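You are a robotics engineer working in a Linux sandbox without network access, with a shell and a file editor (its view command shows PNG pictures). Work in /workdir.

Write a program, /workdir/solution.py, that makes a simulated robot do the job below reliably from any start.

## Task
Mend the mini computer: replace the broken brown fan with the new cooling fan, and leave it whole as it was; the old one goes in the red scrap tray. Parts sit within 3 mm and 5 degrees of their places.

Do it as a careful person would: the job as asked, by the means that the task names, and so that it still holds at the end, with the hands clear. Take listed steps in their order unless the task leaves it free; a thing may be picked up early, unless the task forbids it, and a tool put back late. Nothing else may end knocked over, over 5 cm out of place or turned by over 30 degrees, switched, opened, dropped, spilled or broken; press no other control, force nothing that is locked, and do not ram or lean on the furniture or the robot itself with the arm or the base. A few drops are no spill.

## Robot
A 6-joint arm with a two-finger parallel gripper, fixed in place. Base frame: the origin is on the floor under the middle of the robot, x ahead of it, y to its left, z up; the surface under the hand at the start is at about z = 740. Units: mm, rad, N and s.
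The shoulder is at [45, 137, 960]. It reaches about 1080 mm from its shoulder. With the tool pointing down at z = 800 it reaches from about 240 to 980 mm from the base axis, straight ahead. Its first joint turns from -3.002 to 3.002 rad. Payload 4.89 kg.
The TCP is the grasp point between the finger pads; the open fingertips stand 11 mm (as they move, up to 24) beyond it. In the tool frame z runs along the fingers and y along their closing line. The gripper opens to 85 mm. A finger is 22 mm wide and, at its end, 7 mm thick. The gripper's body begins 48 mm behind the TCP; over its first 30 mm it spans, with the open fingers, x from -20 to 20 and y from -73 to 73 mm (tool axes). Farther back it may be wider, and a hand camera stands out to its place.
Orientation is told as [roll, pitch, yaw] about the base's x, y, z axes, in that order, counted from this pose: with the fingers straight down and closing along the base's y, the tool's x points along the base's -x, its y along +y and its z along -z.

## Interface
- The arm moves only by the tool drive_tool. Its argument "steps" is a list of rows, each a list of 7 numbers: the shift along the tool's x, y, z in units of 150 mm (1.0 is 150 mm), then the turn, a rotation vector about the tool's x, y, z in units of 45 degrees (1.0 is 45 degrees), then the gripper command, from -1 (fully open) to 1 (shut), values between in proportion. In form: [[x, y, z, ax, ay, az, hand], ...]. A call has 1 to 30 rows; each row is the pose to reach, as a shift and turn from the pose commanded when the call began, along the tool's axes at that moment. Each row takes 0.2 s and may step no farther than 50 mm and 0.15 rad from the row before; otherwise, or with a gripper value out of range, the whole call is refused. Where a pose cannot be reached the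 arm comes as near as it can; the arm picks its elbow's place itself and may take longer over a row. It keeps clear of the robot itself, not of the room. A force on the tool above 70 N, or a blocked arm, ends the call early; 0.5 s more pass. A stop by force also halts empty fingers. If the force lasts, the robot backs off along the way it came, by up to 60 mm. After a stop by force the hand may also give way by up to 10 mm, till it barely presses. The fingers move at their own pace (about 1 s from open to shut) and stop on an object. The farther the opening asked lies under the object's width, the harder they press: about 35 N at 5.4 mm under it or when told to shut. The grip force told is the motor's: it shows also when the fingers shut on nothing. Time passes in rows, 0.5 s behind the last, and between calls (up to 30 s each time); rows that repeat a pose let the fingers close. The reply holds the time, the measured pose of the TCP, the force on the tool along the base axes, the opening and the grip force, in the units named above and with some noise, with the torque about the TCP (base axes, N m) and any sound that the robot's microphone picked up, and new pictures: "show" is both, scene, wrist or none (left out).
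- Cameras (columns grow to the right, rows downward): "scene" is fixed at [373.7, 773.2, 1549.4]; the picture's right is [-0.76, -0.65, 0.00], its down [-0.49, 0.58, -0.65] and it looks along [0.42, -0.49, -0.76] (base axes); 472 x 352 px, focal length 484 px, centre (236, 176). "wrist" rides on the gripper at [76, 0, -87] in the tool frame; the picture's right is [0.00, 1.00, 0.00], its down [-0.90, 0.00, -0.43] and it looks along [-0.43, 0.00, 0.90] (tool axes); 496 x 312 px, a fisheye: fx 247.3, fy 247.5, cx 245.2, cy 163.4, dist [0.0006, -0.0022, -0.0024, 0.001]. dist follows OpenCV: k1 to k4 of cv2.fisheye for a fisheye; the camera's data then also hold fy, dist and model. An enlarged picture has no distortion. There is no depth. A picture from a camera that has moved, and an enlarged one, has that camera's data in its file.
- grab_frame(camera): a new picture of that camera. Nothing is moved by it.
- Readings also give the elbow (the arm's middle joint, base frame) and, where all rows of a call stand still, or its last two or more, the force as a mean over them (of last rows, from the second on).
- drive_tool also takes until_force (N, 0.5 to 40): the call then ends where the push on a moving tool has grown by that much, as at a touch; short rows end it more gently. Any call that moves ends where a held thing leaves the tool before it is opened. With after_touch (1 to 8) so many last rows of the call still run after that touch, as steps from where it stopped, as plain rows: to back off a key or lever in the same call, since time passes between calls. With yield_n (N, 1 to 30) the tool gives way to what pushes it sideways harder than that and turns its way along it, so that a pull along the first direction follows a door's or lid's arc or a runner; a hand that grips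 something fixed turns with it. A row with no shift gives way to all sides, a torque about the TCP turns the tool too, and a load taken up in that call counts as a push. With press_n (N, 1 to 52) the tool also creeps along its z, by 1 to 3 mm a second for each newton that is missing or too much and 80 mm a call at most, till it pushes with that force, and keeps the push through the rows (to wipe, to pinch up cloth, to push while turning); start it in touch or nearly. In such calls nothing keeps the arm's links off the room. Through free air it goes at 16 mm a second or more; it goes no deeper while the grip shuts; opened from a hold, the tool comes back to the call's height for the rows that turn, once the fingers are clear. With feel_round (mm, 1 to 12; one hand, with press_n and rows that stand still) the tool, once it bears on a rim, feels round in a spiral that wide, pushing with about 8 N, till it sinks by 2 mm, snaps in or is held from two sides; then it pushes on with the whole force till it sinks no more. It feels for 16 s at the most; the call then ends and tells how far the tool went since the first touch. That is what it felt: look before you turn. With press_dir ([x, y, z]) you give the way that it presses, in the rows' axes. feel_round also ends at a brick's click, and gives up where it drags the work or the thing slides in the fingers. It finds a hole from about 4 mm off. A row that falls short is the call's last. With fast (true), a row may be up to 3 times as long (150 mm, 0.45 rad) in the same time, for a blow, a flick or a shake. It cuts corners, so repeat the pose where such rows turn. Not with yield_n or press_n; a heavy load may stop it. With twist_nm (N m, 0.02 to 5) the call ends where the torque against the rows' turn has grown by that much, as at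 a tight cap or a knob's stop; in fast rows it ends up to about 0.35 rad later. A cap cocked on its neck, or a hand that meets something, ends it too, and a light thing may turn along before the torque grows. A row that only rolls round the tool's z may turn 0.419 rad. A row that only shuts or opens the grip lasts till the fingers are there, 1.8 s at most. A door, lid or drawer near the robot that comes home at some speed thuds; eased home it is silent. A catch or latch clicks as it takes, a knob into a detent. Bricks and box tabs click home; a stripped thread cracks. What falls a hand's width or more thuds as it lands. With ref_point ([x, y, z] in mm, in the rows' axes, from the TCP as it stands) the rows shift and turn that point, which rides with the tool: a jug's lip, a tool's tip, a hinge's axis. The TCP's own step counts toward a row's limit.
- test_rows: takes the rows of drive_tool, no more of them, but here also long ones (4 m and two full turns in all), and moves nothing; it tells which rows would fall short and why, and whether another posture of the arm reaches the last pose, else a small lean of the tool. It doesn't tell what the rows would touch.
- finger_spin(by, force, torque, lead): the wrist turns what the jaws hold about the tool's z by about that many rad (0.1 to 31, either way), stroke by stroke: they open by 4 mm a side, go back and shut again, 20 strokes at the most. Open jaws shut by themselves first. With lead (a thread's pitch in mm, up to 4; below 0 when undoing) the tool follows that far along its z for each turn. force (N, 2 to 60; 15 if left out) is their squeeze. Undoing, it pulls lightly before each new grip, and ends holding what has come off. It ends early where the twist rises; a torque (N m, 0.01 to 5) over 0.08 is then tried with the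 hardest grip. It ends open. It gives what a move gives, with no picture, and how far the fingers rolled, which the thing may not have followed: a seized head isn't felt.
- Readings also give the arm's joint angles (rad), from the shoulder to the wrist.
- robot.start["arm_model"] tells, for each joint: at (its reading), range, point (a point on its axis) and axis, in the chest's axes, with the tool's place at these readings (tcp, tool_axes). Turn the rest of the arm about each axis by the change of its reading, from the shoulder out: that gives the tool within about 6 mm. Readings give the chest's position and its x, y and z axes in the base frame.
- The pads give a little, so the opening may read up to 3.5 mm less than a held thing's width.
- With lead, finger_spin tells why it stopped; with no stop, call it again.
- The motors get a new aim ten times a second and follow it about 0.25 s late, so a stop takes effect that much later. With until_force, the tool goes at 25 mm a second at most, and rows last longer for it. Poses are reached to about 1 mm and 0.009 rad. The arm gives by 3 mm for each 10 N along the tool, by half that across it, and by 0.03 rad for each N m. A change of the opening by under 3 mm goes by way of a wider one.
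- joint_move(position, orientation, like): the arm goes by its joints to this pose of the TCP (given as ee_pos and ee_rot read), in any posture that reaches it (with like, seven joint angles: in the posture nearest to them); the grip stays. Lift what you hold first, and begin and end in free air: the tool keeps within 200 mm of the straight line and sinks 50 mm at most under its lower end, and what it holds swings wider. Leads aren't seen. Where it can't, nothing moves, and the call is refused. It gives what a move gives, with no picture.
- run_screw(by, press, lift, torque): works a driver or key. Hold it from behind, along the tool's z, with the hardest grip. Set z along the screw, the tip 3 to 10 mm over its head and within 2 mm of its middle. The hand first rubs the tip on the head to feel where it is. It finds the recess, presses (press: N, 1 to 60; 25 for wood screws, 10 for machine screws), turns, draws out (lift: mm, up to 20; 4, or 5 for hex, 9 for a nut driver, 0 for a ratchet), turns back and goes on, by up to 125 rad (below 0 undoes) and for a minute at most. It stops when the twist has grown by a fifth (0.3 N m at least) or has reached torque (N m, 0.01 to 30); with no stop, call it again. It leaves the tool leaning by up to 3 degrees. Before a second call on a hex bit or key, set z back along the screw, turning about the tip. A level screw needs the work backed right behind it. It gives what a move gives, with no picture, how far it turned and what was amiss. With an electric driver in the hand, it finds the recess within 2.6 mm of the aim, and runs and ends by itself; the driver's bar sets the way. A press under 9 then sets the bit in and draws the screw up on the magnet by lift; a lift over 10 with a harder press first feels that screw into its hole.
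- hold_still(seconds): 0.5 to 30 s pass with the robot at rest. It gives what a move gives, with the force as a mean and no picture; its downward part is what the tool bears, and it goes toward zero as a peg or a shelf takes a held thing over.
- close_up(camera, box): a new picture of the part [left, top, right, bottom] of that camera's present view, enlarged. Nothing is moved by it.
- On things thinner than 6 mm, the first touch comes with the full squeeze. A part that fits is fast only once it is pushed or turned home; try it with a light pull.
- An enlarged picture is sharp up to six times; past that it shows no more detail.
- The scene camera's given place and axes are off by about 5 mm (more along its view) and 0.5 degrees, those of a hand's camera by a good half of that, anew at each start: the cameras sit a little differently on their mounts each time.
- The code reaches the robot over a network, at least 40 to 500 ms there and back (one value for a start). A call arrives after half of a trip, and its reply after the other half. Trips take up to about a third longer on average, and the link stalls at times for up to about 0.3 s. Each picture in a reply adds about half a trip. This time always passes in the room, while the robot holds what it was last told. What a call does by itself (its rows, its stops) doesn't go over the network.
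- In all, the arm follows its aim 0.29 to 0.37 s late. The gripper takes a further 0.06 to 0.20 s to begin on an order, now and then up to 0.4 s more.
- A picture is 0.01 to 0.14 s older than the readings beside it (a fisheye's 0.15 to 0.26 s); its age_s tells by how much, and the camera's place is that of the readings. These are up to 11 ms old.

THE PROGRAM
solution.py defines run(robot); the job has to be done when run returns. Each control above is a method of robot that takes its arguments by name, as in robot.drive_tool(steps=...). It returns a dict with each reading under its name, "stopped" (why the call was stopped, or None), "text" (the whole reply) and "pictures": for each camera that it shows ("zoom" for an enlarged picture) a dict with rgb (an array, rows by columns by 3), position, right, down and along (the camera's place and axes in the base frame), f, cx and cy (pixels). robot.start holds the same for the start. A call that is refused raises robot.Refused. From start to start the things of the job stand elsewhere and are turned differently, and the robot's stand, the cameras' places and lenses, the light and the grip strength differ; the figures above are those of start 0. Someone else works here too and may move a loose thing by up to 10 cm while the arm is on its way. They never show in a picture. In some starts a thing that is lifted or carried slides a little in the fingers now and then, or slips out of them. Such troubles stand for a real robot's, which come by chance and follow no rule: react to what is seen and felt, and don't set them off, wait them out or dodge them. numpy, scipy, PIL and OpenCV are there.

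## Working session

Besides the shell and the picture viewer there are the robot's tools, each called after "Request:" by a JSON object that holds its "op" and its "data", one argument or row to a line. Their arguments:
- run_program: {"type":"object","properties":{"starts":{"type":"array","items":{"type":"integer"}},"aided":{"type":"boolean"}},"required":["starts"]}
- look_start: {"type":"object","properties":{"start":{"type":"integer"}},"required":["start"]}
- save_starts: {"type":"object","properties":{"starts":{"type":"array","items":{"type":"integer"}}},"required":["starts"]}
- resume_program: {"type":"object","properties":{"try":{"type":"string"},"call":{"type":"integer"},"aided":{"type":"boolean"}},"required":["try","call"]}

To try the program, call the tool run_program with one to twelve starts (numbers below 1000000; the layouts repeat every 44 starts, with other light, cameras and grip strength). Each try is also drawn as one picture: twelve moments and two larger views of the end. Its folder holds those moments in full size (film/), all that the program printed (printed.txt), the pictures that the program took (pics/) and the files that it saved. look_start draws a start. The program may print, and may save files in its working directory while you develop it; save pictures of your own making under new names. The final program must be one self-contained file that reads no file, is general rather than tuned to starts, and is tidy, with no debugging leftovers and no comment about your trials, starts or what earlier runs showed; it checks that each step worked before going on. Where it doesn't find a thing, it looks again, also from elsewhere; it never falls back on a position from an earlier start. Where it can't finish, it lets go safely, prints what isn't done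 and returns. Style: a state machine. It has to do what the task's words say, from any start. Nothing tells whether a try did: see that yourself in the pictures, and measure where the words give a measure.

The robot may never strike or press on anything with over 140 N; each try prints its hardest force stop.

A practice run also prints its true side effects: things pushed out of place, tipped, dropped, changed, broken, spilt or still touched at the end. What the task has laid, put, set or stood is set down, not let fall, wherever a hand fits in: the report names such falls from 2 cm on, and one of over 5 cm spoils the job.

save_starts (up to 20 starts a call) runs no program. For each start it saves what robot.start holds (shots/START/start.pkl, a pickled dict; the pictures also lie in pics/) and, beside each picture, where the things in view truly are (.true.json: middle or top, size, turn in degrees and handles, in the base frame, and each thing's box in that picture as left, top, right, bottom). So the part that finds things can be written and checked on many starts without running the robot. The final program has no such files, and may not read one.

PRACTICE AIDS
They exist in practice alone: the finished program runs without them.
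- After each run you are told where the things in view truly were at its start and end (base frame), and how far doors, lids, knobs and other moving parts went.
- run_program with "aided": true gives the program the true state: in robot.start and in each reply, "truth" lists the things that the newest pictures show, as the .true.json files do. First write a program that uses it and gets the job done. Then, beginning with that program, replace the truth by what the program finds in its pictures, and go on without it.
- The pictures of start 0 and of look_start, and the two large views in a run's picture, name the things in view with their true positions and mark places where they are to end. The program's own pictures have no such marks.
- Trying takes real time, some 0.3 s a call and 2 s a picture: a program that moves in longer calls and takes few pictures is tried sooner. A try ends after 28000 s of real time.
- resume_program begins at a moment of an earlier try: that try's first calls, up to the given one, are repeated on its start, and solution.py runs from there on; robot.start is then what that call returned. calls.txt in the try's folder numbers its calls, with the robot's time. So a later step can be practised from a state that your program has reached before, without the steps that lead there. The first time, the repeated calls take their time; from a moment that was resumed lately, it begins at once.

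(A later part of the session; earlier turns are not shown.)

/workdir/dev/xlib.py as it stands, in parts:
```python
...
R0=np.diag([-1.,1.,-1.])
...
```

Request:
{"op": "run_program", "data": {
  "starts": [2],
  "aided": true
}}

```text
start 2: the program ran to its end; ended at 179 s after 172 calls; force stops 0; side effects: none; picture: runs/009_start2/film.png
truly, at the start (base frame, mm): mini computer case middle [544.0, 437.0, 770.0], turned -36.0 degrees; cooling fan middle [586.0, 267.0, 747.0], turned 97.0 degrees; vented lid middle [544.0, 437.0, 805.0], turned -36.0 degrees; red scrap tray top [775.0, 346.0, 744.0], turned -78.0 degrees; red scrap tray middle [775.0, 346.0, 752.0], turned -78.0 degrees
truly, at the end (base frame, mm): mini computer case middle [544.0, 437.0, 770.0], turned -36.0 degrees; cooling fan middle [586.0, 267.0, 747.0], turned 97.0 degrees; vented lid middle [544.0, 437.0, 805.0], turned -36.0 degrees; red scrap tray top [775.0, 346.0, 744.0], turned -78.0 degrees; red scrap tray middle [775.0, 346.0, 752.0], turned -78.0 degrees; computer leaflet middle [980.0, 440.0, 873.0], turned -85.0 degrees
 -0.004, 0.32] F [0.5, 0.6, 0.2] M [-0.03, -0.04, 0.01] o 85.0 0.0 |   
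t 157.8 cmd [620. 400. 842.] pos [620.5, 400.3, 841.3] [0.002, -0.002, 0.32] F [0.2, 0.5, -0.2] M [-0.06, 0.01, -0.05] o 85.0 0.0 |   
t 159.3 cmd [620. 400. 834.] pos [620.7, 399.4, 833.7] [0.002, -0.002, 0.32] F [0.3, -0.4, 0.4] M [-0.03, -0.02, -0.02] o 85.0 0.1 |   
t 160.2 cmd [647.1 402.8 827.7] pos [645.9, 401.8, 827.6] [0.002, 0.0, 0.32] F [0.5, -0.1, -0.3] M [-0.01, 0.0, -0.01] o 85.0 0.0 |   
t 161.2 cmd [620. 400. 850.] pos [620.7, 398.0, 849.4] [0.002, -0.005, 0.32] F [-0.6, -0.1, -0.2] M [0.0, -0.01, -0.03] o 85.0 0.0 |   
t 162.7 cmd [620. 400. 842.] pos [620.6, 399.7, 842.4] [0.002, -0.002, 0.32] F [0.5, 0.5, -0.3] M [-0.02, -0.01, 0.02] o 85.0 0.0 |   
t 164.2 cmd [620. 400. 834.] pos [620.3, 400.7, 833.2] [0.002, -0.002, 0.32] F [-0.6, -0.6, -0.2] M [-0.02, 0.01, -0.01] o 85.0 0.0 |   
t 165.2 cmd [592.3 386.3 856.6] pos [594.0, 385.9, 856.4] [0.002, -0.005, 0.319] F [-1.0, 0.6, 0.2] M [0.0, -0.05, 0.03] o 85.0 0.0 |   
t 166.1 cmd [620. 400. 850.] pos [622.6, 400.7, 849.9] [0.002, 0.0, 0.32] F [0.8, 0.6, -0.1] M [-0.02, 0.02, -0.04] o 85.0 0.0 |   
t 167.6 cmd [620. 400. 842.] pos [621.0, 399.3, 842.1] [0.002, -0.002, 0.32] F [0.8, -0.7, 0.3] M [0.02, -0.01, -0.03] o 85.0 0.1 |   
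t 169.1 cmd [620. 400. 834.] pos [620.3, 399.1, 833.1] [0.002, -0.002, 0.32] F [0.5, 0.2, 0.4] M [-0.01, 0.0, 0.01] o 85.0 0.1 |   
t 170.2 cmd [589.7 393.7 845.2] pos [589.1, 394.5, 845.2] [0.002, -0.003, 0.319] F [0.1, -0.1, 0.8] M [0.0, -0.04, -0.02] o 85.0 0.1 |   
t 171.1 cmd [620. 400. 850.] pos [619.6, 400.1, 849.3] [0.002, 0.0, 0.32] F [-0.3, -0.2, 0.0] M [-0.01, 0.0, 0.01] o 85.0 0.1 |   
t 172.6 cmd [620. 400. 842.] pos [621.0, 399.7, 841.9] [0.002, -0.002, 0.32] F [-0.1, -0.7, -0.3] M [-0.03, 0.02, 0.03] o 85.0 0.1 |   
t 174.2 cmd [620. 400. 834.] pos [620.8, 400.6, 833.7] [0.002, -0.002, 0.32] F [0.6, -0.6, -0.7] M [0.0, 0.0, 0.01] o 85.0 0.0 |   
t 175.1 cmd [636.2 406.4 860.7] pos [637.5, 406.6, 861.8] [0.002, -0.002, 0.32] F [0.1, -0.2, -0.2] M [-0.01, 0.01, 0.0] o 85.0 0.1 |   
t 176.0 cmd [620. 400. 850.] pos [621.0, 398.7, 850.4] [0.001, -0.004, 0.32] F [1.0, -0.2, 0.4] M [-0.03, -0.01, 0.01] o 85.0 0.1 |   
t 177.5 cmd [620. 400. 842.] pos [621.0, 398.8, 841.9] [0.001, -0.002, 0.32] F [-0.6, 0.0, -0.1] M [-0.02, 0.01, 0.03] o 85.0 0.3 |   
t 179.0 cmd [620. 400. 834.] pos [620.7, 400.0, 833.5] [0.001, -0.002, 0.32] F [0.1, 0.0, 0.0] M [-0.02, -0.01, 0.01] o 85.0 0.1 |
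```

```bash
cd /workdir; python3 - <<'E'
import pickle,numpy as np,glob
from scipy.spatial.transform import Rotation as Rot
L=pickle.load(open(sorted(glob.glob('runs/*/L.pkl'))[-1],'rb'))
c=np.array([620,400,850.]); u=np.array([560,400,0.]);u/=np.linalg.norm(u); t=np.array([-u[1],u[0],0]); z=np.array([0,0,1.])
B=np.array([t,u,z]); np.set_printoptions(precision=1,suppress=True,floatmode='fixed')
for tag,p,R,q,r,j,T in L:
    print(f'{tag:5s}',B@(p-c),B@(q-c),'err',B@(q-p),'yaw %.3f'%Rot.from_matrix(R@np.diag([-1,1,-1.])).as_euler('xyz')[2],r,[j[i] for i in (0,1,3,4,5,6)])
E
```

```text
start [0.0 0.0 0.0] [-2.4 -0.8  1.8] err [-2.4 -0.8  1.8] yaw 0.300 [0.0, -0.004, 0.299] [0.421, 0.614, 1.534, 2.15, 1.571, 0.122]
hold  [0.0 0.0 0.0] [-2.7 -0.9  1.8] err [-2.7 -0.9  1.8] yaw 0.300 [0.0, -0.004, 0.299] [0.421, 0.614, 1.534, 2.152, 1.571, 0.122]
hold  [0.0 0.0 0.0] [-2.7 -0.9  1.8] err [-2.7 -0.9  1.8] yaw 0.300 [0.0, -0.004, 0.299] [0.421, 0.614, 1.534, 2.152, 1.571, 0.122]
hold  [0.0 0.0 0.0] [-2.7 -0.9  1.8] err [-2.7 -0.9  1.8] yaw 0.300 [0.0, -0.004, 0.299] [0.421, 0.614, 1.534, 2.152, 1.571, 0.122]
tan   [0.4 0.0 0.0] [-1.6 -0.7  0.7] err [-2.0 -0.7  0.7] yaw 0.300 [0.0, -0.004, 0.299] [0.422, 0.616, 1.534, 2.154, 1.571, 0.124]
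tan   [0.8 0.0 0.0] [-0.7 -0.7  0.8] err [-1.5 -0.7  0.8] yaw 0.300 [0.0, -0.004, 0.299] [0.424, 0.616, 1.534, 2.154, 1.571, 0.126]
tan   [1.2 0.0 0.0] [-0.7 -0.7  0.8] err [-1.9 -0.7  0.8] yaw 0.300 [0.0, -0.004, 0.299] [0.422, 0.616, 1.534, 2.154, 1.571, 0.126]
tan   [1.6 0.0 0.0] [ 0.3 -0.6  0.7] err [-1.3 -0.6  0.7] yaw 0.300 [0.0, -0.004, 0.299] [0.424, 0.616, 1.534, 2.154, 1.571, 0.126]
tan   [2.0 0.0 0.0] [ 1.2  0.4 -0.3] err [-0.8  0.4 -0.3] yaw 0.300 [0.0, -0.004, 0.299] [0.426, 0.62, 1.531, 2.154, 1.571, 0.127]
tan   [2.4 0.0 0.0] [2.2 0.6 0.0] err [-0.2  0.6  0.0] yaw 0.300 [0.0, -0.004, 0.299] [0.428, 0.62, 1.531, 2.154, 1.571, 0.129]
tan   [2.8 0.0 0.0] [ 2.2  0.6 -0.1] err [-0.6  0.6 -0.1] yaw 0.300 [0.0, -0.004, 0.299] [0.428, 0.62, 1.531, 2.154, 1.571, 0.129]
tan   [3.2 0.0 0.0] [ 3.1 -0.6  1.1] err [-0.1 -0.6  1.1] yaw 0.300 [0.0, -0.004, 0.299] [0.429, 0.616, 1.534, 2.154, 1.571, 0.131]
tan   [3.6 0.0 0.0] [ 4.3 -0.4 -0.3] err [ 0.7 -0.4 -0.3] yaw 0.300 [0.0, -0.004, 0.299] [0.431, 0.618, 1.534, 2.155, 1.571, 0.133]
tan   [4.0 0.0 0.0] [ 4.3 -0.4 -0.2] err [ 0.3 -0.4 -0.2] yaw 0.300 [0.0, -0.004, 0.299] [0.429, 0.618, 1.534, 2.155, 1.571, 0.133]
tan   [3.6 0.0 0.0] [ 3.2 -0.4 -0.1] err [-0.4 -0.4 -0.1] yaw 0.300 [0.0, -0.004, 0.299] [0.429, 0.618, 1.534, 2.155, 1.571, 0.131]
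tan   [3.2 0.0 0.0] [ 3.2 -0.4 -0.1] err [ 0.0 -0.4 -0.1] yaw 0.300 [0.0, -0.004, 0.299] [0.429, 0.618, 1.534, 2.155, 1.571, 0.131]
tan   [2.8 0.0 0.0] [ 3.0  0.5 -0.2] err [ 0.2  0.5 -0.2] yaw 0.300 [0.0, -0.004, 0.299] [0.429, 0.62, 1.531, 2.154, 1.571, 0.131]
tan   [2.4 0.0 0.0] [ 3.0  0.5 -0.1] err [ 0.6  0.5 -0.1] yaw 0.300 [0.0, -0.004, 0.299] [0.429, 0.62, 1.531, 2.154, 1.571, 0.131]
tan   [2.0 0.0 0.0] [ 2.0  0.6 -0.2] err [ 0.0  0.6 -0.2] yaw 0.300 [0.0, -0.004, 0.299] [0.428, 0.62, 1.531, 2.154, 1.571, 0.129]
tan   [1.6 0.0 0.0] [1.1 0.2 0.0] err [-0.5  0.2  0.0] yaw 0.300 [0.0, -0.004, 0.299] [0.426, 0.618, 1.531, 2.154, 1.571, 0.127]
tan   [1.2 0.0 0.0] [1.1 0.2 0.0] err [-0.1  0.2  0.0] yaw 0.300 [0.0, -0.004, 0.299] [0.426, 0.618, 1.531, 2.154, 1.571, 0.127]
tan   [0.8 0.0 0.0] [-0.1 -0.8 -0.1] err [-0.9 -0.8 -0.1] yaw 0.300 [0.0, -0.004, 0.299] [0.424, 0.616, 1.536, 2.155, 1.571, 0.126]
tan   [0.4 0.0 0.0] [-0.1 -0.9 -0.3] err [-0.5 -0.9 -0.3] yaw 0.300 [0.0, -0.004, 0.299] [0.424, 0.616, 1.536, 2.155, 1.571, 0.126]
tan   [0.0 0.0 0.0] [-0.1 -0.9 -0.2] err [-0.1 -0.9 -0.2] yaw 0.300 [0.0, -0.004, 0.299] [0.424, 0.616, 1.536, 2.155, 1.571, 0.126]
tan   [0.4 0.0 0.0] [-0.1 -0.9 -0.2] err [-0.5 -0.9 -0.2] yaw 0.300 [0.0, -0.004, 0.299] [0.424, 0.616, 1.536, 2.155, 1.571, 0.126]
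tan   [0.8 0.0 0.0] [-0.1 -0.9 -0.2] err [-0.9 -0.9 -0.2] yaw 0.300 [0.0, -0.004, 0.299] [0.424, 0.616, 1.536, 2.155, 1.571, 0.126]
tan   [1.2 0.0 0.0] [ 1.0 -0.6  0.0] err [-0.2 -0.6  0.0] yaw 0.300 [0.0, -0.004, 0.299] [0.426, 0.616, 1.534, 2.155, 1.571, 0.127]
tan   [1.6 0.0 0.0] [ 1.0 -0.6  0.0] err [-0.6 -0.6  0.0] yaw 0.300 [0.0, -0.004, 0.299] [0.426, 0.616, 1.534, 2.155, 1.571, 0.127]
tan   [2.0 0.0 0.0] [ 2.2 -0.4 -0.2] err [ 0.2 -0.4 -0.2] yaw 0.300 [0.0, -0.004, 0.299] [0.428, 0.616, 1.534, 2.155, 1.571, 0.129]
tan   [2.4 0.0 0.0] [ 2.1 -0.3 -0.2] err [-0.3 -0.3 -0.2] yaw 0.300 [0.0, -0.004, 0.299] [0.428, 0.616, 1.534, 2.155, 1.571, 0.129]
tan   [2.8 0.0 0.0] [ 3.2 -0.3  0.1] err [ 0.4 -0.3  0.1] yaw 0.300 [0.0, -0.004, 0.299] [0.429, 0.618, 1.534, 2.154, 1.571, 0.131]
tan   [3.2 0.0 0.0] [ 3.1 -0.4  0.1] err [-0.1 -0.4  0.1] yaw 0.300 [0.0, -0.004, 0.299] [0.429, 0.618, 1.534, 2.154, 1.571, 0.131]
tan   [3.6 0.0 0.0] [ 4.1 -0.4  0.0] err [ 0.5 -0.4  0.0] yaw 0.300 [0.0, -0.004, 0.299] [0.429, 0.618, 1.534, 2.154, 1.571, 0.133]
tan   [4.0 0.0 0.0] [ 5.1 -0.3  0.2] err [ 1.1 -0.3  0.2] yaw 0.300 [0.0, -0.004, 0.299] [0.431, 0.618, 1.532, 2.154, 1.571, 0.133]
rad   [4.0 0.4 0.0] [ 5.1 -0.3  0.2] err [ 1.1 -0.7  0.2] yaw 0.300 [0.0, -0.004, 0.299] [0.431, 0.618, 1.532, 2.154, 1.571, 0.133]
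rad   [4.0 0.8 0.0] [ 4.9  0.8 -1.2] err [ 0.9 -0.0 -1.2] yaw 0.300 [0.0, -0.004, 0.299] [0.431, 0.621, 1.531, 2.155, 1.571, 0.133]
rad   [4.0 1.2 0.0] [4.9 1.9 0.1] err [0.9 0.7 0.1] yaw 0.300 [0.0, -0.004, 0.299] [0.431, 0.621, 1.525, 2.15, 1.571, 0.134]
rad   [4.0 1.6 0.0] [4.9 1.9 0.1] err [0.9 0.3 0.1] yaw 0.300 [0.0, -0.004, 0.299] [0.431, 0.621, 1.525, 2.152, 1.571, 0.134]
rad   [4.0 2.0 0.0] [4.9 1.9 0.1] err [ 0.9 -0.1  0.1] yaw 0.300 [0.0, -0.004, 0.299] [0.431, 0.621, 1.525, 2.152, 1.571, 0.134]
rad   [4.0 2.4 0.0] [4.7 2.9 0.0] err [0.7 0.5 0.0] yaw 0.300 [0.0, -0.004, 0.299] [0.431, 0.623, 1.522, 2.15, 1.571, 0.134]
rad   [4.0 2.8 0.0] [ 3.8  2.5 -0.1] err [-0.2 -0.3 -0.1] yaw 0.300 [0.0, -0.004, 0.299] [0.431, 0.623, 1.524, 2.15, 1.571, 0.133]
rad   [4.0 3.2 0.0] [ 3.9  2.5 -0.1] err [-0.1 -0.7 -0.1] yaw 0.300 [0.0, -0.004, 0.299] [0.431, 0.623, 1.524, 2.15, 1.571, 0.133]
rad   [4.0 3.6 0.0] [ 3.9  2.5 -0.1] err [-0.1 -1.1 -0.1] yaw 0.300 [0.0, -0.004, 0.299] [0.431, 0.623, 1.524, 2.15, 1.571, 0.133]
rad   [4.0 4.0 0.0] [3.5 3.6 0.0] err [-0.5 -0.4  0.0] yaw 0.300 [0.0, -0.004, 0.299] [0.431, 0.625, 1.52, 2.149, 1.571, 0.133]
rad   [4.0 3.6 0.0] [3.5 3.6 0.0] err [-0.5  0.0  0.0] yaw 0.300 [0.0, -0.004, 0.299] [0.431, 0.625, 1.52, 2.149, 1.571, 0.133]
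rad   [4.0 3.2 0.0] [4.7 2.7 0.1] err [ 0.7 -0.5  0.1] yaw 0.300 [0.0, -0.004, 0.299] [0.433, 0.623, 1.524, 2.15, 1.571, 0.134]
rad   [4.0 2.8 0.0] [ 3.7  2.5 -0.3] err [-0.3 -0.3 -0.3] yaw 0.300 [0.0, -0.004, 0.299] [0.431, 0.623, 1.524, 2.15, 1.571, 0.133]
rad   [4.0 2.4 0.0] [ 3.8  2.6 -0.2] err [-0.2  0.2 -0.2] yaw 0.300 [0.0, -0.004, 0.299] [0.431, 0.623, 1.524, 2.15, 1.571, 0.133]
rad   [4.0 2.0 0.0] [ 3.8  2.6 -0.2] err [-0.2  0.6 -0.2] yaw 0.300 [0.0, -0.004, 0.299] [0.431, 0.623, 1.524, 2.15, 1.571, 0.133]
rad   [4.0 1.6 0.0] [ 3.8  2.6 -0.2] err [-0.2  1.0 -0.2] yaw 0.300 [0.0, -0.004, 0.299] [0.431, 0.623, 1.524, 2.15, 1.571, 0.133]
rad   [4.0 1.2 0.0] [3.8 1.7 0.0] err [-0.2  0.5  0.0] yaw 0.300 [0.0, -0.004, 0.299] [0.431, 0.621, 1.527, 2.152, 1.571, 0.133]
rad   [4.0 0.8 0.0] [4.9 0.8 0.2] err [0.9 0.0 0.2] yaw 0.300 [0.0, -0.004, 0.299] [0.431, 0.62, 1.531, 2.154, 1.571, 0.133]
rad   [4.0 0.4 0.0] [4.9 0.8 0.1] err [0.9 0.4 0.1] yaw 0.300 [0.0, -0.004, 0.299] [0.431, 0.62, 1.529, 2.152, 1.571, 0.133]
rad   [4.0 0.0 0.0] [ 4.8 -0.2 -1.0] err [ 0.8 -0.2 -1.0] yaw 0.300 [0.0, -0.004, 0.299] [0.431, 0.62, 1.534, 2.157, 1.571, 0.133]
rad   [4.0 0.4 0.0] [ 3.8  0.7 -0.2] err [-0.2  0.3 -0.2] yaw 0.300 [0.0, -0.004, 0.299] [0.429, 0.62, 1.531, 2.154, 1.571, 0.133]
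rad   [4.0 0.8 0.0] [5.1 0.7 0.1] err [ 1.1 -0.1  0.1] yaw 0.300 [0.0, -0.004, 0.299] [0.431, 0.62, 1.531, 2.152, 1.571, 0.133]
rad   [4.0 1.2 0.0] [4.2 0.7 0.1] err [ 0.2 -0.5  0.1] yaw 0.300 [0.0, -0.004, 0.299] [0.431, 0.62, 1.531, 2.154, 1.571, 0.133]
rad   [4.0 1.6 0.0] [4.0 1.4 0.3] err [ 0.0 -0.2  0.3] yaw 0.300 [0.0, -0.004, 0.299] [0.431, 0.621, 1.527, 2.15, 1.571, 0.133]
rad   [4.0 2.0 0.0] [3.9 2.6 0.2] err [-0.1  0.6  0.2] yaw 0.300 [0.0, -0.004, 0.299] [0.431, 0.623, 1.524, 2.15, 1.571, 0.133]
rad   [4.0 2.4 0.0] [3.7 3.5 0.2] err [-0.3  1.1  0.2] yaw 0.300 [0.0, -0.004, 0.299] [0.431, 0.625, 1.52, 2.149, 1.571, 0.133]
rad   [4.0 2.8 0.0] [3.7 3.5 0.2] err [-0.3  0.7  0.2] yaw 0.300 [0.0, -0.004, 0.299] [0.431, 0.625, 1.52, 2.149, 1.571, 0.133]
rad   [4.0 3.2 0.0] [3.7 3.5 0.1] err [-0.3  0.3  0.1] yaw 0.300 [0.0, -0.004, 0.299] [0.431, 0.625, 1.52, 2.149, 1.571, 0.133]
rad   [4.0 3.6 0.0] [ 3.6  4.6 -0.9] err [-0.4  1.0 -0.9] yaw 0.300 [0.0, -0.004, 0.299] [0.431, 0.628, 1.517, 2.149, 1.571, 0.133]
rad   [4.0 4.0 0.0] [ 3.5  4.5 -0.8] err [-0.5  0.5 -0.8] yaw 0.300 [0.0, -0.004, 0.299] [0.431, 0.628, 1.517, 2.149, 1.571, 0.133]
z     [4.0 4.0 0.4] [3.5 4.6 0.0] err [-0.5  0.6 -0.4] yaw 0.300 [0.0, -0.004, 0.299] [0.431, 0.627, 1.517, 2.147, 1.571, 0.133]
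z     [4.0 4.0 0.8] [3.7 4.6 1.2] err [-0.3  0.6  0.4] yaw 0.300 [0.0, -0.004, 0.299] [0.431, 0.625, 1.515, 2.145, 1.571, 0.133]
z     [4.0 4.0 1.2] [3.7 4.6 1.2] err [-0.3  0.6  0.0] yaw 0.300 [0.0, -0.004, 0.299] [0.431, 0.627, 1.515, 2.145, 1.571, 0.133]
z     [4.0 4.0 1.6] [2.7 4.4 1.1] err [-1.3  0.4 -0.5] yaw 0.300 [0.0, -0.004, 0.299] [0.429, 0.625, 1.517, 2.145, 1.571, 0.131]
z     [4.0 4.0 2.0] [2.6 4.3 2.1] err [-1.4  0.3  0.1] yaw 0.300 [0.0, -0.004, 0.299] [0.429, 0.625, 1.515, 2.143, 1.571, 0.131]
z     [4.0 4.0 2.4] [2.6 4.3 2.0] err [-1.4  0.3 -0.4] yaw 0.300 [0.0, -0.004, 0.299] [0.429, 0.625, 1.515, 2.143, 1.571, 0.131]
z     [4.0 4.0 2.8] [3.4 4.7 2.0] err [-0.6  0.7 -0.8] yaw 0.300 [0.0, -0.004, 0.299] [0.431, 0.625, 1.515, 2.143, 1.571, 0.133]
z     [4.0 4.0 3.2] [3.3 4.6 3.1] err [-0.7  0.6 -0.1] yaw 0.300 [0.0, -0.004, 0.299] [0.431, 0.623, 1.513, 2.14, 1.571, 0.133]
z     [4.0 4.0 3.6] [3.3 4.6 3.0] err [-0.7  0.6 -0.6] yaw 0.300 [0.0, -0.004, 0.299] [0.431, 0.623, 1.513, 2.14, 1.571, 0.133]
z     [4.0 4.0 4.0] [3.3 4.6 3.1] err [-0.7  0.6 -0.9] yaw 0.300 [0.0, -0.004, 0.299] [0.431, 0.623, 1.513, 2.14, 1.571, 0.133]
z     [4.0 4.0 3.6] [3.3 4.6 3.1] err [-0.7  0.6 -0.5] yaw 0.300 [0.0, -0.004, 0.299] [0.431, 0.623, 1.513, 2.14, 1.571, 0.133]
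z     [4.0 4.0 3.2] [3.3 4.6 3.1] err [-0.7  0.6 -0.1] yaw 0.300 [0.0, -0.004, 0.299] [0.431, 0.623, 1.513, 2.14, 1.571, 0.133]
z     [4.0 4.0 2.8] [3.3 4.6 3.1] err [-0.7  0.6  0.3] yaw 0.300 [0.0, -0.004, 0.299] [0.431, 0.623, 1.513, 2.14, 1.571, 0.133]
z     [4.0 4.0 2.4] [3.6 4.6 2.1] err [-0.4  0.6 -0.3] yaw 0.300 [0.0, -0.004, 0.299] [0.431, 0.625, 1.515, 2.143, 1.571, 0.133]
z     [4.0 4.0 2.0] [3.6 4.6 2.2] err [-0.4  0.6  0.2] yaw 0.300 [0.0, -0.004, 0.299] [0.431, 0.625, 1.515, 2.143, 1.571, 0.133]
z     [4.0 4.0 1.6] [3.6 4.6 1.0] err [-0.4  0.6 -0.6] yaw 0.300 [0.0, -0.004, 0.299] [0.431, 0.627, 1.515, 2.145, 1.571, 0.133]
z     [4.0 4.0 1.2] [3.6 4.6 1.1] err [-0.4  0.6 -0.1] yaw 0.300 [0.0, -0.004, 0.299] [0.431, 0.627, 1.515, 2.145, 1.571, 0.133]
z     [4.0 4.0 0.8] [3.6 4.6 0.0] err [-0.4  0.6 -0.8] yaw 0.300 [0.0, -0.004, 0.299] [0.431, 0.627, 1.517, 2.147, 1.571, 0.133]
z     [4.0 4.0 0.4] [3.7 3.4 0.0] err [-0.3 -0.6 -0.4] yaw 0.300 [0.0, -0.004, 0.299] [0.431, 0.625, 1.52, 2.149, 1.571, 0.133]
z     [4.0 4.0 0.0] [3.5 4.7 0.1] err [-0.5  0.7  0.1] yaw 0.300 [0.0, -0.004, 0.299] [0.431, 0.627, 1.517, 2.147, 1.571, 0.133]
z     [4.0 4.0 0.4] [4.0 3.6 0.1] err [-0.0 -0.4 -0.3] yaw 0.300 [0.0, -0.004, 0.299] [0.431, 0.625, 1.52, 2.149, 1.571, 0.133]
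z     [4.0 4.0 0.8] [4.0 3.6 0.1] err [-0.0 -0.4 -0.7] yaw 0.300 [0.0, -0.004, 0.299] [0.431, 0.625, 1.52, 2.149, 1.571, 0.133]
z     [4.0 4.0 1.2] [3.5 4.5 0.9] err [-0.5  0.5 -0.3] yaw 0.300 [0.0, -0.004, 0.299] [0.431, 0.627, 1.515, 2.145, 1.571, 0.133]
z     [4.0 4.0 1.6] [3.7 3.5 2.0] err [-0.3 -0.5  0.4] yaw 0.300 [0.0, -0.004, 0.299] [0.431, 0.623, 1.518, 2.145, 1.571, 0.133]
z     [4.0 4.0 2.0] [3.7 3.8 2.9] err [-0.3 -0.2  0.9] yaw 0.300 [0.0, -0.004, 0.299] [0.431, 0.621, 1.517, 2.142, 1.571, 0.133]
z     [4.0 4.0 2.4] [3.7 3.8 2.8] err [-0.3 -0.2  0.4] yaw 0.300 [0.0, -0.004, 0.299] [0.431, 0.621, 1.517, 2.142, 1.571, 0.133]
z     [4.0 4.0 2.8] [3.7 4.5 4.1] err [-0.3  0.5  1.3] yaw 0.300 [0.0, -0.004, 0.299] [0.431, 0.621, 1.513, 2.138, 1.571, 0.133]
z     [4.0 4.0 3.2] [3.6 4.6 4.1] err [-0.4  0.6  0.9] yaw 0.300 [0.0, -0.004, 0.299] [0.431, 0.621, 1.513, 2.138, 1.571, 0.133]
z     [4.0 4.0 3.6] [3.6 4.6 4.1] err [-0.4  0.6  0.5] yaw 0.300 [0.0, -0.004, 0.299] [0.431, 0.621, 1.513, 2.138, 1.571, 0.133]
z     [4.0 4.0 4.0] [3.6 4.6 4.1] err [-0.4  0.6  0.1] yaw 0.300 [0.0, -0.004, 0.299] [0.431, 0.621, 1.513, 2.138, 1.571, 0.133]
yaw   [4.0 4.0 4.0] [3.6 4.6 4.1] err [-0.4  0.6  0.1] yaw 0.302 [0.0, -0.004, 0.299] [0.431, 0.621, 1.513, 2.138, 1.571, 0.133]
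yaw   [4.0 4.0 4.0] [4.4 4.5 5.1] err [0.4 0.5 1.1] yaw 0.304 [0.0, -0.003, 0.304] [0.431, 0.621, 1.511, 2.136, 1.571, 0.129]
yaw   [4.0 4.0 4.0] [4.5 3.6 4.7] err [ 0.5 -0.4  0.7] yaw 0.306 [0.0, -0.004, 0.307] [0.431, 0.62, 1.515, 2.138, 1.571, 0.126]
yaw   [4.0 4.0 4.0] [3.5 3.7 3.8] err [-0.5 -0.3 -0.2] yaw 0.308 [0.0, -0.004, 0.307] [0.431, 0.62, 1.517, 2.14, 1.571, 0.124]
yaw   [4.0 4.0 4.0] [4.5 3.6 3.9] err [ 0.5 -0.4 -0.1] yaw 0.310 [0.0, -0.004, 0.307] [0.431, 0.621, 1.517, 2.14, 1.571, 0.126]
yaw   [4.0 4.0 4.0] [4.5 3.6 3.8] err [ 0.5 -0.4 -0.2] yaw 0.312 [0.0, -0.004, 0.307] [0.431, 0.621, 1.517, 2.14, 1.571, 0.126]
yaw   [4.0 4.0 4.0] [4.5 3.6 3.9] err [ 0.5 -0.4 -0.1] yaw 0.314 [0.0, -0.004, 0.315] [0.431, 0.621, 1.517, 2.14, 1.571, 0.115]
yaw   [4.0 4.0 4.0] [4.5 3.6 3.9] err [ 0.5 -0.4 -0.1] yaw 0.316 [0.0, -0.004, 0.315] [0.431, 0.621, 1.517, 2.14, 1.571, 0.117]
yaw   [4.0 4.0 4.0] [4.5 3.6 3.9] err [ 0.5 -0.4 -0.1] yaw 0.318 [0.0, -0.004, 0.315] [0.431, 0.621, 1.517, 2.14, 1.571, 0.117]
yaw   [4.0 4.0 4.0] [4.5 3.6 3.9] err [ 0.5 -0.4 -0.1] yaw 0.320 [0.0, -0.004, 0.315] [0.431, 0.621, 1.517, 2.14, 1.571, 0.117]
yaw   [4.0 4.0 4.0] [3.3 4.5 4.0] err [-0.7  0.5  0.0] yaw 0.318 [0.0, -0.004, 0.315] [0.431, 0.623, 1.513, 2.138, 1.571, 0.115]
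yaw   [4.0 4.0 4.0] [4.4 4.7 3.8] err [ 0.4  0.7 -0.2] yaw 0.316 [0.0, -0.004, 0.315] [0.431, 0.623, 1.513, 2.138, 1.571, 0.117]
yaw   [4.0 4.0 4.0] [4.5 3.5 4.0] err [ 0.5 -0.5  0.0] yaw 0.314 [0.0, -0.004, 0.315] [0.431, 0.621, 1.517, 2.14, 1.571, 0.117]
yaw   [4.0 4.0 4.0] [4.6 3.5 4.0] err [ 0.6 -0.5  0.0] yaw 0.312 [0.0, -0.004, 0.315] [0.431, 0.621, 1.517, 2.14, 1.571, 0.117]
yaw   [4.0 4.0 4.0] [4.7 3.7 4.8] err [ 0.7 -0.3  0.8] yaw 0.310 [0.0, -0.004, 0.307] [0.431, 0.62, 1.515, 2.138, 1.571, 0.126]
yaw   [4.0 4.0 4.0] [4.5 3.8 3.5] err [ 0.5 -0.2 -0.5] yaw 0.308 [0.0, -0.004, 0.307] [0.431, 0.621, 1.517, 2.14, 1.571, 0.126]
yaw   [4.0 4.0 4.0] [4.5 3.8 3.7] err [ 0.5 -0.2 -0.3] yaw 0.306 [0.0, -0.004, 0.307] [0.431, 0.621, 1.517, 2.14, 1.571, 0.126]
yaw   [4.0 4.0 4.0] [4.5 3.8 3.6] err [ 0.5 -0.2 -0.4] yaw 0.304 [0.0, -0.004, 0.307] [0.431, 0.621, 1.517, 2.14, 1.571, 0.126]
yaw   [4.0 4.0 4.0] [4.5 4.8 3.8] err [ 0.5  0.8 -0.2] yaw 0.302 [0.0, -0.004, 0.307] [0.431, 0.623, 1.513, 2.138, 1.571, 0.126]
yaw   [4.0 4.0 4.0] [4.4 4.7 3.8] err [ 0.4  0.7 -0.2] yaw 0.300 [0.0, -0.004, 0.298] [0.431, 0.623, 1.513, 2.138, 1.571, 0.134]
yaw   [4.0 4.0 4.0] [4.5 3.9 5.0] err [ 0.5 -0.1  1.0] yaw 0.302 [0.0, -0.004, 0.298] [0.431, 0.62, 1.515, 2.138, 1.571, 0.134]
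yaw   [4.0 4.0 4.0] [4.4 3.9 3.8] err [ 0.4 -0.1 -0.2] yaw 0.304 [0.0, -0.004, 0.307] [0.431, 0.621, 1.517, 2.14, 1.571, 0.124]
yaw   [4.0 4.0 4.0] [4.2 4.8 3.7] err [ 0.2  0.8 -0.3] yaw 0.306 [0.0, -0.004, 0.307] [0.431, 0.623, 1.513, 2.138, 1.571, 0.126]
yaw   [4.0 4.0 4.0] [4.2 4.8 3.8] err [ 0.2  0.8 -0.2] yaw 0.308 [0.0, -0.004, 0.307] [0.431, 0.623, 1.513, 2.138, 1.571, 0.126]
yaw   [4.0 4.0 4.0] [4.4 5.7 3.8] err [ 0.4  1.7 -0.2] yaw 0.310 [0.0, -0.004, 0.307] [0.431, 0.625, 1.51, 2.136, 1.571, 0.126]
yaw   [4.0 4.0 4.0] [4.2 4.8 3.0] err [ 0.2  0.8 -1.0] yaw 0.312 [0.0, -0.004, 0.307] [0.431, 0.625, 1.513, 2.142, 1.571, 0.126]
yaw   [4.0 4.0 4.0] [4.3 4.7 3.7] err [ 0.3  0.7 -0.3] yaw 0.314 [0.0, -0.003, 0.316] [0.431, 0.623, 1.513, 2.138, 1.571, 0.115]
yaw   [4.0 4.0 4.0] [4.3 4.7 3.6] err [ 0.3  0.7 -0.4] yaw 0.316 [0.0, -0.003, 0.316] [0.431, 0.623, 1.513, 2.138, 1.571, 0.117]
yaw   [4.0 4.0 4.0] [4.3 4.7 3.7] err [ 0.3  0.7 -0.3] yaw 0.318 [0.0, -0.003, 0.316] [0.431, 0.623, 1.513, 2.138, 1.571, 0.117]
yaw   [4.0 4.0 4.0] [3.4 3.5 3.8] err [-0.6 -0.5 -0.2] yaw 0.320 [0.0, -0.003, 0.316] [0.429, 0.62, 1.517, 2.14, 1.571, 0.115]
far   [-5.4  0.8 19.2] [-5.2  2.7 18.8] err [ 0.2  1.9 -0.4] yaw 0.320 [0.002, -0.003, 0.316] [0.417, 0.6, 1.506, 2.11, 1.571, 0.101]
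back  [0.0 0.0 0.0] [-2.7  0.5 -0.7] err [-2.7  0.5 -0.7] yaw 0.320 [0.0, -0.003, 0.316] [0.421, 0.62, 1.531, 2.154, 1.571, 0.105]
down  [ 0.0  0.0 -8.0] [ 0.3  0.8 -8.6] err [ 0.3  0.8 -0.6] yaw 0.320 [0.0, -0.003, 0.316] [0.424, 0.632, 1.536, 2.169, 1.571, 0.11]
downf [  0.0   0.0 -16.0] [  0.0   0.1 -16.3] err [ 0.0  0.1 -0.3] yaw 0.320 [0.0, -0.003, 0.316] [0.424, 0.641, 1.543, 2.187, 1.571, 0.108]
far   [-14.9  -6.8  10.8] [-14.9  -7.0  12.3] err [-0.0 -0.2  1.5] yaw 0.320 [0.002, -0.003, 0.316] [0.4, 0.588, 1.546, 2.14, 1.569, 0.084]
back  [0.0 0.0 0.0] [-1.1  0.1 -0.4] err [-1.1  0.1 -0.4] yaw 0.320 [0.0, -0.002, 0.316] [0.422, 0.62, 1.531, 2.154, 1.571, 0.108]
down  [ 0.0  0.0 -8.0] [-1.1  0.0 -7.6] err [-1.1  0.0  0.4] yaw 0.320 [0.0, -0.003, 0.316] [0.422, 0.628, 1.538, 2.169, 1.571, 0.106]
downf [  0.0   0.0 -16.0] [ -2.0  -1.0 -16.3] err [-2.0 -1.0 -0.3] yaw 0.320 [0.0, -0.003, 0.316] [0.421, 0.637, 1.546, 2.189, 1.571, 0.106]
far   [  0.4  48.3 -21.1] [ -1.5  47.7 -21.5] err [-1.9 -0.6 -0.4] yaw 0.320 [0.0, -0.002, 0.316] [0.435, 0.744, 1.37, 2.114, 1.571, 0.12]
back  [0.0 0.0 0.0] [ 0.3  3.2 -0.3] err [ 0.3  3.2 -0.3] yaw 0.320 [0.002, -0.005, 0.316] [0.426, 0.623, 1.524, 2.154, 1.571, 0.11]
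down  [ 0.0  0.0 -8.0] [-0.4  1.8 -8.0] err [-0.4  1.8  0.0] yaw 0.320 [0.0, -0.003, 0.316] [0.424, 0.632, 1.532, 2.166, 1.571, 0.108]
downf [  0.0   0.0 -16.0] [  0.4   1.2 -15.7] err [0.4 1.2 0.3] yaw 0.320 [0.0, -0.003, 0.316] [0.426, 0.641, 1.541, 2.185, 1.571, 0.11]
far   [  6.8 -41.8   1.2] [  6.1 -40.7   0.7] err [-0.8  1.1 -0.5] yaw 0.320 [0.002, -0.005, 0.316] [0.421, 0.536, 1.672, 2.215, 1.571, 0.105]
back  [0.0 0.0 0.0] [-0.7  0.3  0.7] err [-0.7  0.3  0.7] yaw 0.320 [0.0, -0.002, 0.316] [0.424, 0.618, 1.529, 2.149, 1.571, 0.108]
down  [ 0.0  0.0 -8.0] [-1.0  1.4 -7.6] err [-1.0  1.4  0.4] yaw 0.320 [0.0, -0.003, 0.316] [0.424, 0.63, 1.534, 2.168, 1.571, 0.108]
downf [  0.0   0.0 -16.0] [ -0.9   0.4 -15.3] err [-0.9  0.4  0.7] yaw 0.320 [0.0, -0.003, 0.316] [0.424, 0.639, 1.541, 2.185, 1.571, 0.108]
far   [ 35.2 -60.6 -37.4] [ 33.4 -51.9 -26.2] err [-1.8  8.7 11.2] yaw 0.320 [0.021, -0.017, 0.302] [0.454, 0.552, 1.74, 2.311, 1.552, 0.152]
back  [0.0 0.0 0.0] [-3.1  4.0  0.2] err [-3.1  4.0  0.2] yaw 0.320 [0.002, 0.0, 0.319] [0.421, 0.627, 1.515, 2.142, 1.569, 0.101]
down  [ 0.0  0.0 -8.0] [-0.7  1.6 -7.9] err [-0.7  1.6  0.1] yaw 0.320 [0.002, -0.002, 0.319] [0.422, 0.632, 1.532, 2.166, 1.569, 0.105]
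downf [  0.0   0.0 -16.0] [  0.7   0.2 -15.7] err [0.7 0.2 0.3] yaw 0.320 [0.002, -0.002, 0.319] [0.424, 0.639, 1.543, 2.185, 1.569, 0.105]
far   [ -0.5 -27.4  -9.5] [ -1.6 -27.6  -9.8] err [-1.1 -0.2 -0.3] yaw 0.320 [0.004, -0.003, 0.319] [0.414, 0.576, 1.635, 2.217, 1.569, 0.094]
back  [0.0 0.0 0.0] [-2.1 -1.0  0.8] err [-2.1 -1.0  0.8] yaw 0.320 [0.0, 0.0, 0.319] [0.421, 0.616, 1.532, 2.149, 1.571, 0.101]
down  [ 0.0  0.0 -8.0] [-0.6  0.1 -7.7] err [-0.6  0.1  0.3] yaw 0.320 [0.002, -0.002, 0.319] [0.422, 0.628, 1.538, 2.168, 1.569, 0.105]
downf [  0.0   0.0 -16.0] [ -0.5   0.5 -16.2] err [-0.5  0.5 -0.2] yaw 0.320 [0.002, -0.002, 0.319] [0.422, 0.641, 1.543, 2.185, 1.569, 0.105]
far   [18.3 28.2 -3.9] [17.7 28.4 -3.8] err [-0.6  0.1  0.1] yaw 0.320 [0.0, 0.0, 0.319] [0.457, 0.682, 1.429, 2.112, 1.571, 0.138]
back  [0.0 0.0 0.0] [-0.4 -0.0  1.4] err [-0.4 -0.0  1.4] yaw 0.320 [0.004, -0.005, 0.319] [0.422, 0.616, 1.532, 2.152, 1.567, 0.103]
down  [ 0.0  0.0 -8.0] [-0.2  0.4 -7.3] err [-0.2  0.4  0.7] yaw 0.320 [0.002, -0.002, 0.32] [0.424, 0.628, 1.536, 2.166, 1.569, 0.105]
downf [  0.0   0.0 -16.0] [  0.0  -0.2 -15.4] err [ 0.0 -0.2  0.6] yaw 0.320 [0.002, -0.002, 0.32] [0.424, 0.639, 1.545, 2.185, 1.569, 0.105]
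far   [-40.1  21.8  10.5] [-41.2  22.4  10.6] err [-1.1  0.7  0.1] yaw 0.320 [0.004, 0.0, 0.32] [0.372, 0.654, 1.436, 2.091, 1.567, 0.052]
back  [0.0 0.0 0.0] [-0.0 -0.5 -1.7] err [-0.0 -0.5 -1.7] yaw 0.320 [0.0, -0.004, 0.32] [0.424, 0.62, 1.536, 2.159, 1.571, 0.105]
down  [ 0.0  0.0 -8.0] [-0.0  0.6 -8.7] err [-0.0  0.6 -0.7] yaw 0.320 [0.002, -0.002, 0.32] [0.424, 0.63, 1.536, 2.168, 1.569, 0.105]
downf [  0.0   0.0 -16.0] [ -0.9   0.2 -16.3] err [-0.9  0.2 -0.3] yaw 0.320 [0.002, -0.002, 0.32] [0.422, 0.641, 1.543, 2.185, 1.569, 0.103]
far   [-13.5  23.7 -22.3] [-13.6  22.1 -22.4] err [-0.1 -1.6 -0.1] yaw 0.320 [0.002, 0.0, 0.32] [0.41, 0.693, 1.466, 2.159, 1.569, 0.091]
back  [0.0 0.0 0.0] [-2.0 -0.6 -0.6] err [-2.0 -0.6 -0.6] yaw 0.320 [0.002, -0.005, 0.32] [0.421, 0.618, 1.536, 2.157, 1.569, 0.101]
down  [ 0.0  0.0 -8.0] [-0.6  0.3 -7.6] err [-0.6  0.3  0.4] yaw 0.320 [0.002, -0.002, 0.32] [0.422, 0.628, 1.538, 2.168, 1.569, 0.103]
downf [  0.0   0.0 -16.0] [  0.4   0.7 -16.8] err [ 0.4  0.7 -0.8] yaw 0.320 [0.002, -0.002, 0.32] [0.424, 0.642, 1.543, 2.185, 1.569, 0.105]
far   [  4.9 -30.5   6.6] [  3.6 -29.4   6.4] err [-1.3  1.1 -0.2] yaw 0.320 [0.002, -0.005, 0.319] [0.421, 0.55, 1.628, 2.185, 1.569, 0.101]
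back  [0.0 0.0 0.0] [-0.9  2.5 -0.1] err [-0.9  2.5 -0.1] yaw 0.320 [0.002, 0.0, 0.32] [0.424, 0.623, 1.52, 2.145, 1.569, 0.105]
down  [ 0.0  0.0 -8.0] [-1.2  0.4 -7.9] err [-1.2  0.4  0.1] yaw 0.320 [0.002, -0.002, 0.32] [0.422, 0.63, 1.536, 2.168, 1.569, 0.103]
downf [  0.0   0.0 -16.0] [ -0.9  -0.3 -16.9] err [-0.9 -0.3 -0.9] yaw 0.320 [0.002, -0.002, 0.32] [0.422, 0.641, 1.545, 2.187, 1.569, 0.103]
far   [ 12.5 -28.3  -4.8] [ 13.5 -28.3  -4.8] err [ 1.0 -0.0 -0.0] yaw 0.320 [0.002, -0.003, 0.319] [0.436, 0.569, 1.634, 2.206, 1.569, 0.115]
back  [0.0 0.0 0.0] [ 0.3 -0.3 -0.7] err [ 0.3 -0.3 -0.7] yaw 0.320 [0.002, 0.0, 0.32] [0.424, 0.62, 1.531, 2.15, 1.569, 0.105]
down  [ 0.0  0.0 -8.0] [-0.8  0.6 -8.1] err [-0.8  0.6 -0.1] yaw 0.320 [0.002, -0.002, 0.32] [0.422, 0.63, 1.536, 2.168, 1.569, 0.103]
downf [  0.0   0.0 -16.0] [  0.0   1.0 -16.3] err [ 0.0  1.0 -0.3] yaw 0.320 [0.002, -0.002, 0.32] [0.424, 0.642, 1.541, 2.185, 1.569, 0.105]
far   [-4.2 16.9 10.7] [-4.8 18.1 11.8] err [-0.6  1.1  1.1] yaw 0.320 [0.002, -0.002, 0.32] [0.422, 0.641, 1.456, 2.098, 1.569, 0.103]
back  [0.0 0.0 0.0] [-1.6  0.1  0.4] err [-1.6  0.1  0.4] yaw 0.320 [0.001, -0.004, 0.32] [0.421, 0.618, 1.532, 2.154, 1.569, 0.103]
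down  [ 0.0  0.0 -8.0] [-1.6  0.1 -8.1] err [-1.6  0.1 -0.1] yaw 0.320 [0.001, -0.002, 0.32] [0.422, 0.628, 1.538, 2.168, 1.569, 0.103]
downf [  0.0   0.0 -16.0] [ -0.4   0.6 -16.5] err [-0.4  0.6 -0.5] yaw 0.320 [0.001, -0.002, 0.32] [0.422, 0.641, 1.543, 2.185, 1.569, 0.105]
```

```bash
mkdir -p /workdir/src; cd /workdir; cat > dev/v0.py <<'E'
import numpy as np, cv2, pickle
from scipy.spatial.transform import Rotation as Rot
from scipy.optimize import least_squares
def rot(v): return Rot.from_rotvec(v).as_matrix()
def rz(a): return rot([0,0,a])
def tip(w): return 11+np.sqrt(57.49**2-(37-(85-w)/2)**2)-44
class V:
    def __init__(s,e,m=np.zeros(6)):
        s.e=e; s.P=P=e['P']; s.R0=np.c_[P['right'],P['down'],P['along']]; s.p0=np.array(P['position']); s.set(m); s.im=P['rgb'].astype(np.float32)
    def set(s,m): s.R=s.R0@rot(m[3:]); s.p=s.p0+s.R0@m[:3]
    def proj(s,X):
        d=(X-s.p)@s.R; P=s.P; x,y,z=d[...,0],d[...,1],d[...,2]
        if P.get('model')=='fisheye':
            r=np.hypot(x,y); th=np.arctan2(r,z); k=P['dist']; t=th*(1+k[0]*th**2+k[1]*th**4+k[2]*th**6+k[3]*th**8)/np.maximum(r,1e-9)
            return np.stack([P['cx']+P['f']*x*t,P['cy']+P['fy']*y*t],-1)-.5
        return np.stack([P['cx']+P['f']*x/z,P['cy']+P['f']*y/z],-1)-.5
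    def rect(s,R,t,z,hx,hy,res):
        xs=np.arange(-hx,hx+1e-6,res); ys=np.arange(hy,-hy-1e-6,-res); X,Y=np.meshgrid(xs,ys)
        uv=s.proj(np.stack([X,Y,np.full_like(X,z)],-1)@R.T+t).astype(np.float32)
        return cv2.remap(s.P['rgb'],uv[...,0],uv[...,1],cv2.INTER_CUBIC)
    def hidden(s,X):
        p,R=s.e['ee']; w=s.e['o']; a=(s.p-p)@R; b=(X-p)@R; h=np.zeros(len(X),bool); T=tip(w)
        for sg in (1,-1):
            for lo,hi in (([-12,w/2-1,T-40],[12,w/2+9,T+1]),([-15,w/2+2,T-65],[15,w/2+22,T-10]),([-21,8,-90],[21,w/2+36,T-42])):
                lo=np.array(lo,float);hi=np.array(hi,float)
                if sg<0: lo[1],hi[1]=-hi[1],-lo[1]
                t0=(lo-a)/(b-a); t1=(hi-a)/(b-a); n=np.minimum(t0,t1).max(1); f=np.maximum(t0,t1).min(1)
                h|=(n<f)&(n<1)&(f>0)
        return h
def load(run): return {e['tag']:e for e in pickle.load(open(f'runs/{run}/log.pkl','rb'))}
def match(v,X,T,S,pol=None):
    u=v.proj(X); d=v.proj(X+T*.1)-u; d/=np.linalg.norm(d,axis=1)[:,None]; n=np.c_[-d[:,1],d[:,0]]
    s=np.arange(-S-1,S+1.01,.5)
    pr=sum(cv2.remap(v.im,*(u[:,None]+n[:,None]*s[:,None]+d[:,None]*k).astype(np.float32).transpose(2,0,1),cv2.INTER_LINEAR) for k in (-1.5,0,1.5))/3
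    g=pr[:,2:]-pr[:,:-2]; g=np.linalg.norm(g,axis=2) if pol is None else g.sum(2)*pol
    k=g[:,1:-1].argmax(1)+1; i=np.arange(len(X)); a,b,c=g[i,k-1],g[i,k],g[i,k+1]
    off=s[1:-1][k]+.5*np.clip(.5*(a-c)/np.minimum(a-2*b+c,-1e-6),-1,1)
    H,W=v.im.shape[:2]; ok=(u>S+2).all(1)&(u[:,0]<W-S-2)&(u[:,1]<H-S-2)&~v.hidden(X)&(b>3)
    return u+n*off[:,None],n,ok
def rectpts(hx,hy,z,n=24):
    X=[];T=[]
    for k,(a,b) in enumerate((([-hx,-hy],[hx,-hy]),([hx,-hy],[hx,hy]),([hx,hy],[-hx,hy]),([-hx,hy],[-hx,-hy]))):
        a=np.array(a,float);b=np.array(b,float)
        for t in np.linspace(.05,.95,n): X.append([*(a+(b-a)*t),z]); T.append([*((b-a)/np.linalg.norm(b-a)),0])
    return np.array(X),np.array(T)
def calib(L,tags=('lidA','lidB','vented lid'),verbose=True,free=False):
    import re
    vs=[V(L[t]) for t in tags]; t=vs[0].e['truth']['mini computer case']
    x=np.r_[np.zeros(6),t['centre'][:2],np.radians(t['yaw']),0,0]
    for S in (14,8,4,2,2):
        M=[]
        for v in vs:
            v.set(x[:6]); X,T=rectpts(80,70,803); R=rz(x[8]); c=np.r_[x[6:8],0]
            out=np.cross(T,[0,0,1]); side=(((v.p-c)@R-X)*out).sum(1)>0; X[side,2]=800
            q,n,ok=match(v,X@R.T+c,T@R.T,S); M.append((X[ok],q[ok],n[ok],out[ok]))
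        def res(x):
            r=[]
            for v,(X,q,n,o) in zip(vs,M):
                v.set(x[:6]); r.append(((v.proj((X+o*x[9]*free)@rz(x[8]).T+np.r_[x[6:8],0])-q)*n).sum(1))
            return np.r_[np.concatenate(r),x[9:]*.01]
        o=least_squares(res,x,loss='soft_l1',f_scale=.3); x=o.x
    r=res(x)
    if verbose: print(np.round(x[:3],2),np.round(np.degrees(x[3:6]),2),np.round(x[6:8],2),np.round(np.degrees(x[8]),2),np.round(x[9],2),t['centre'],t['yaw'],'med',np.median(abs(r)).round(3),'p90',np.percentile(abs(r),90).round(2),len(r))
    return x
if __name__=='__main__':
    for s in (10,38,16,2,22,46):
        L=load(f'008_start{s}'); calib(L); calib(L,free=True)
E
python3 dev/v0.py
```

```text
[629.7  469.21 218.2 ] [-0.4   0.66 -1.63] [1079.23 1300.42] -67.89 0.0 [809.0, 525.0, 770.0] -70.0 med 0.057 p90 0.14 89
[45.58 69.28 64.8 ] [ -2.69 -45.9   98.2 ] [786.2  437.83] -178.25 -0.0 [809.0, 525.0, 770.0] -70.0 med 0.0 p90 0.0 2
[-2.3   1.85 -0.99] [ 0.28 -0.39  0.23] [778.24 474.71] -142.23 0.0 [779.0, 474.0, 770.0] -142.0 med 0.123 p90 0.86 205
[-1.8   1.45  0.44] [ 0.21 -0.49  0.23] [777.9  474.64] -142.24 -0.65 [779.0, 474.0, 770.0] -142.0 med 0.073 p90 0.19 208
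[-1.26 -0.58 -2.56] [-0.27 -0.09  0.04] [629.47 474.75] -97.33 0.0 [629.0, 474.0, 770.0] -97.0 med 0.188 p90 0.41 200
[-0.91 -0.66 -1.54] [-0.28 -0.16  0.03] [629.21 474.63] -97.32 -0.44 [629.0, 474.0, 770.0] -97.0 med 0.06 p90 0.24 212
[65.27 20.74 13.33] [ -0.31 -26.81  55.62] [546.78 375.99] -97.61 0.0 [544.0, 437.0, 770.0] -36.0 med 0.055 p90 0.29 95
[ 27.44 122.38  64.25] [  0.26 -78.3  160.31] [444.43 370.8 ] -214.28 -0.31 [544.0, 437.0, 770.0] -36.0 med 0.087 p90 0.38 99
[-3.13  0.71 -1.46] [ 0.12 -0.16  0.38] [817.4   67.98] -163.35 0.0 [818.0, 67.0, 770.0] -163.0 med 0.169 p90 0.66 203
[-2.45  0.09  0.2 ] [ 0.   -0.29  0.45] [817.03  68.09] -163.43 -0.77 [818.0, 67.0, 770.0] -163.0 med 0.089 p90 0.27 205
[-29.95  10.97   7.99] [ -0.39  11.58 -24.76] [523.49 456.29] -8.27 0.0 [544.0, 437.0, 770.0] -36.0 med 0.051 p90 0.3 135
[-16.05   3.52   3.22] [ -0.34   5.79 -12.68] [534.97 448.78] -21.67 0.47 [544.0, 437.0, 770.0] -36.0 med 0.071 p90 0.24 142
```

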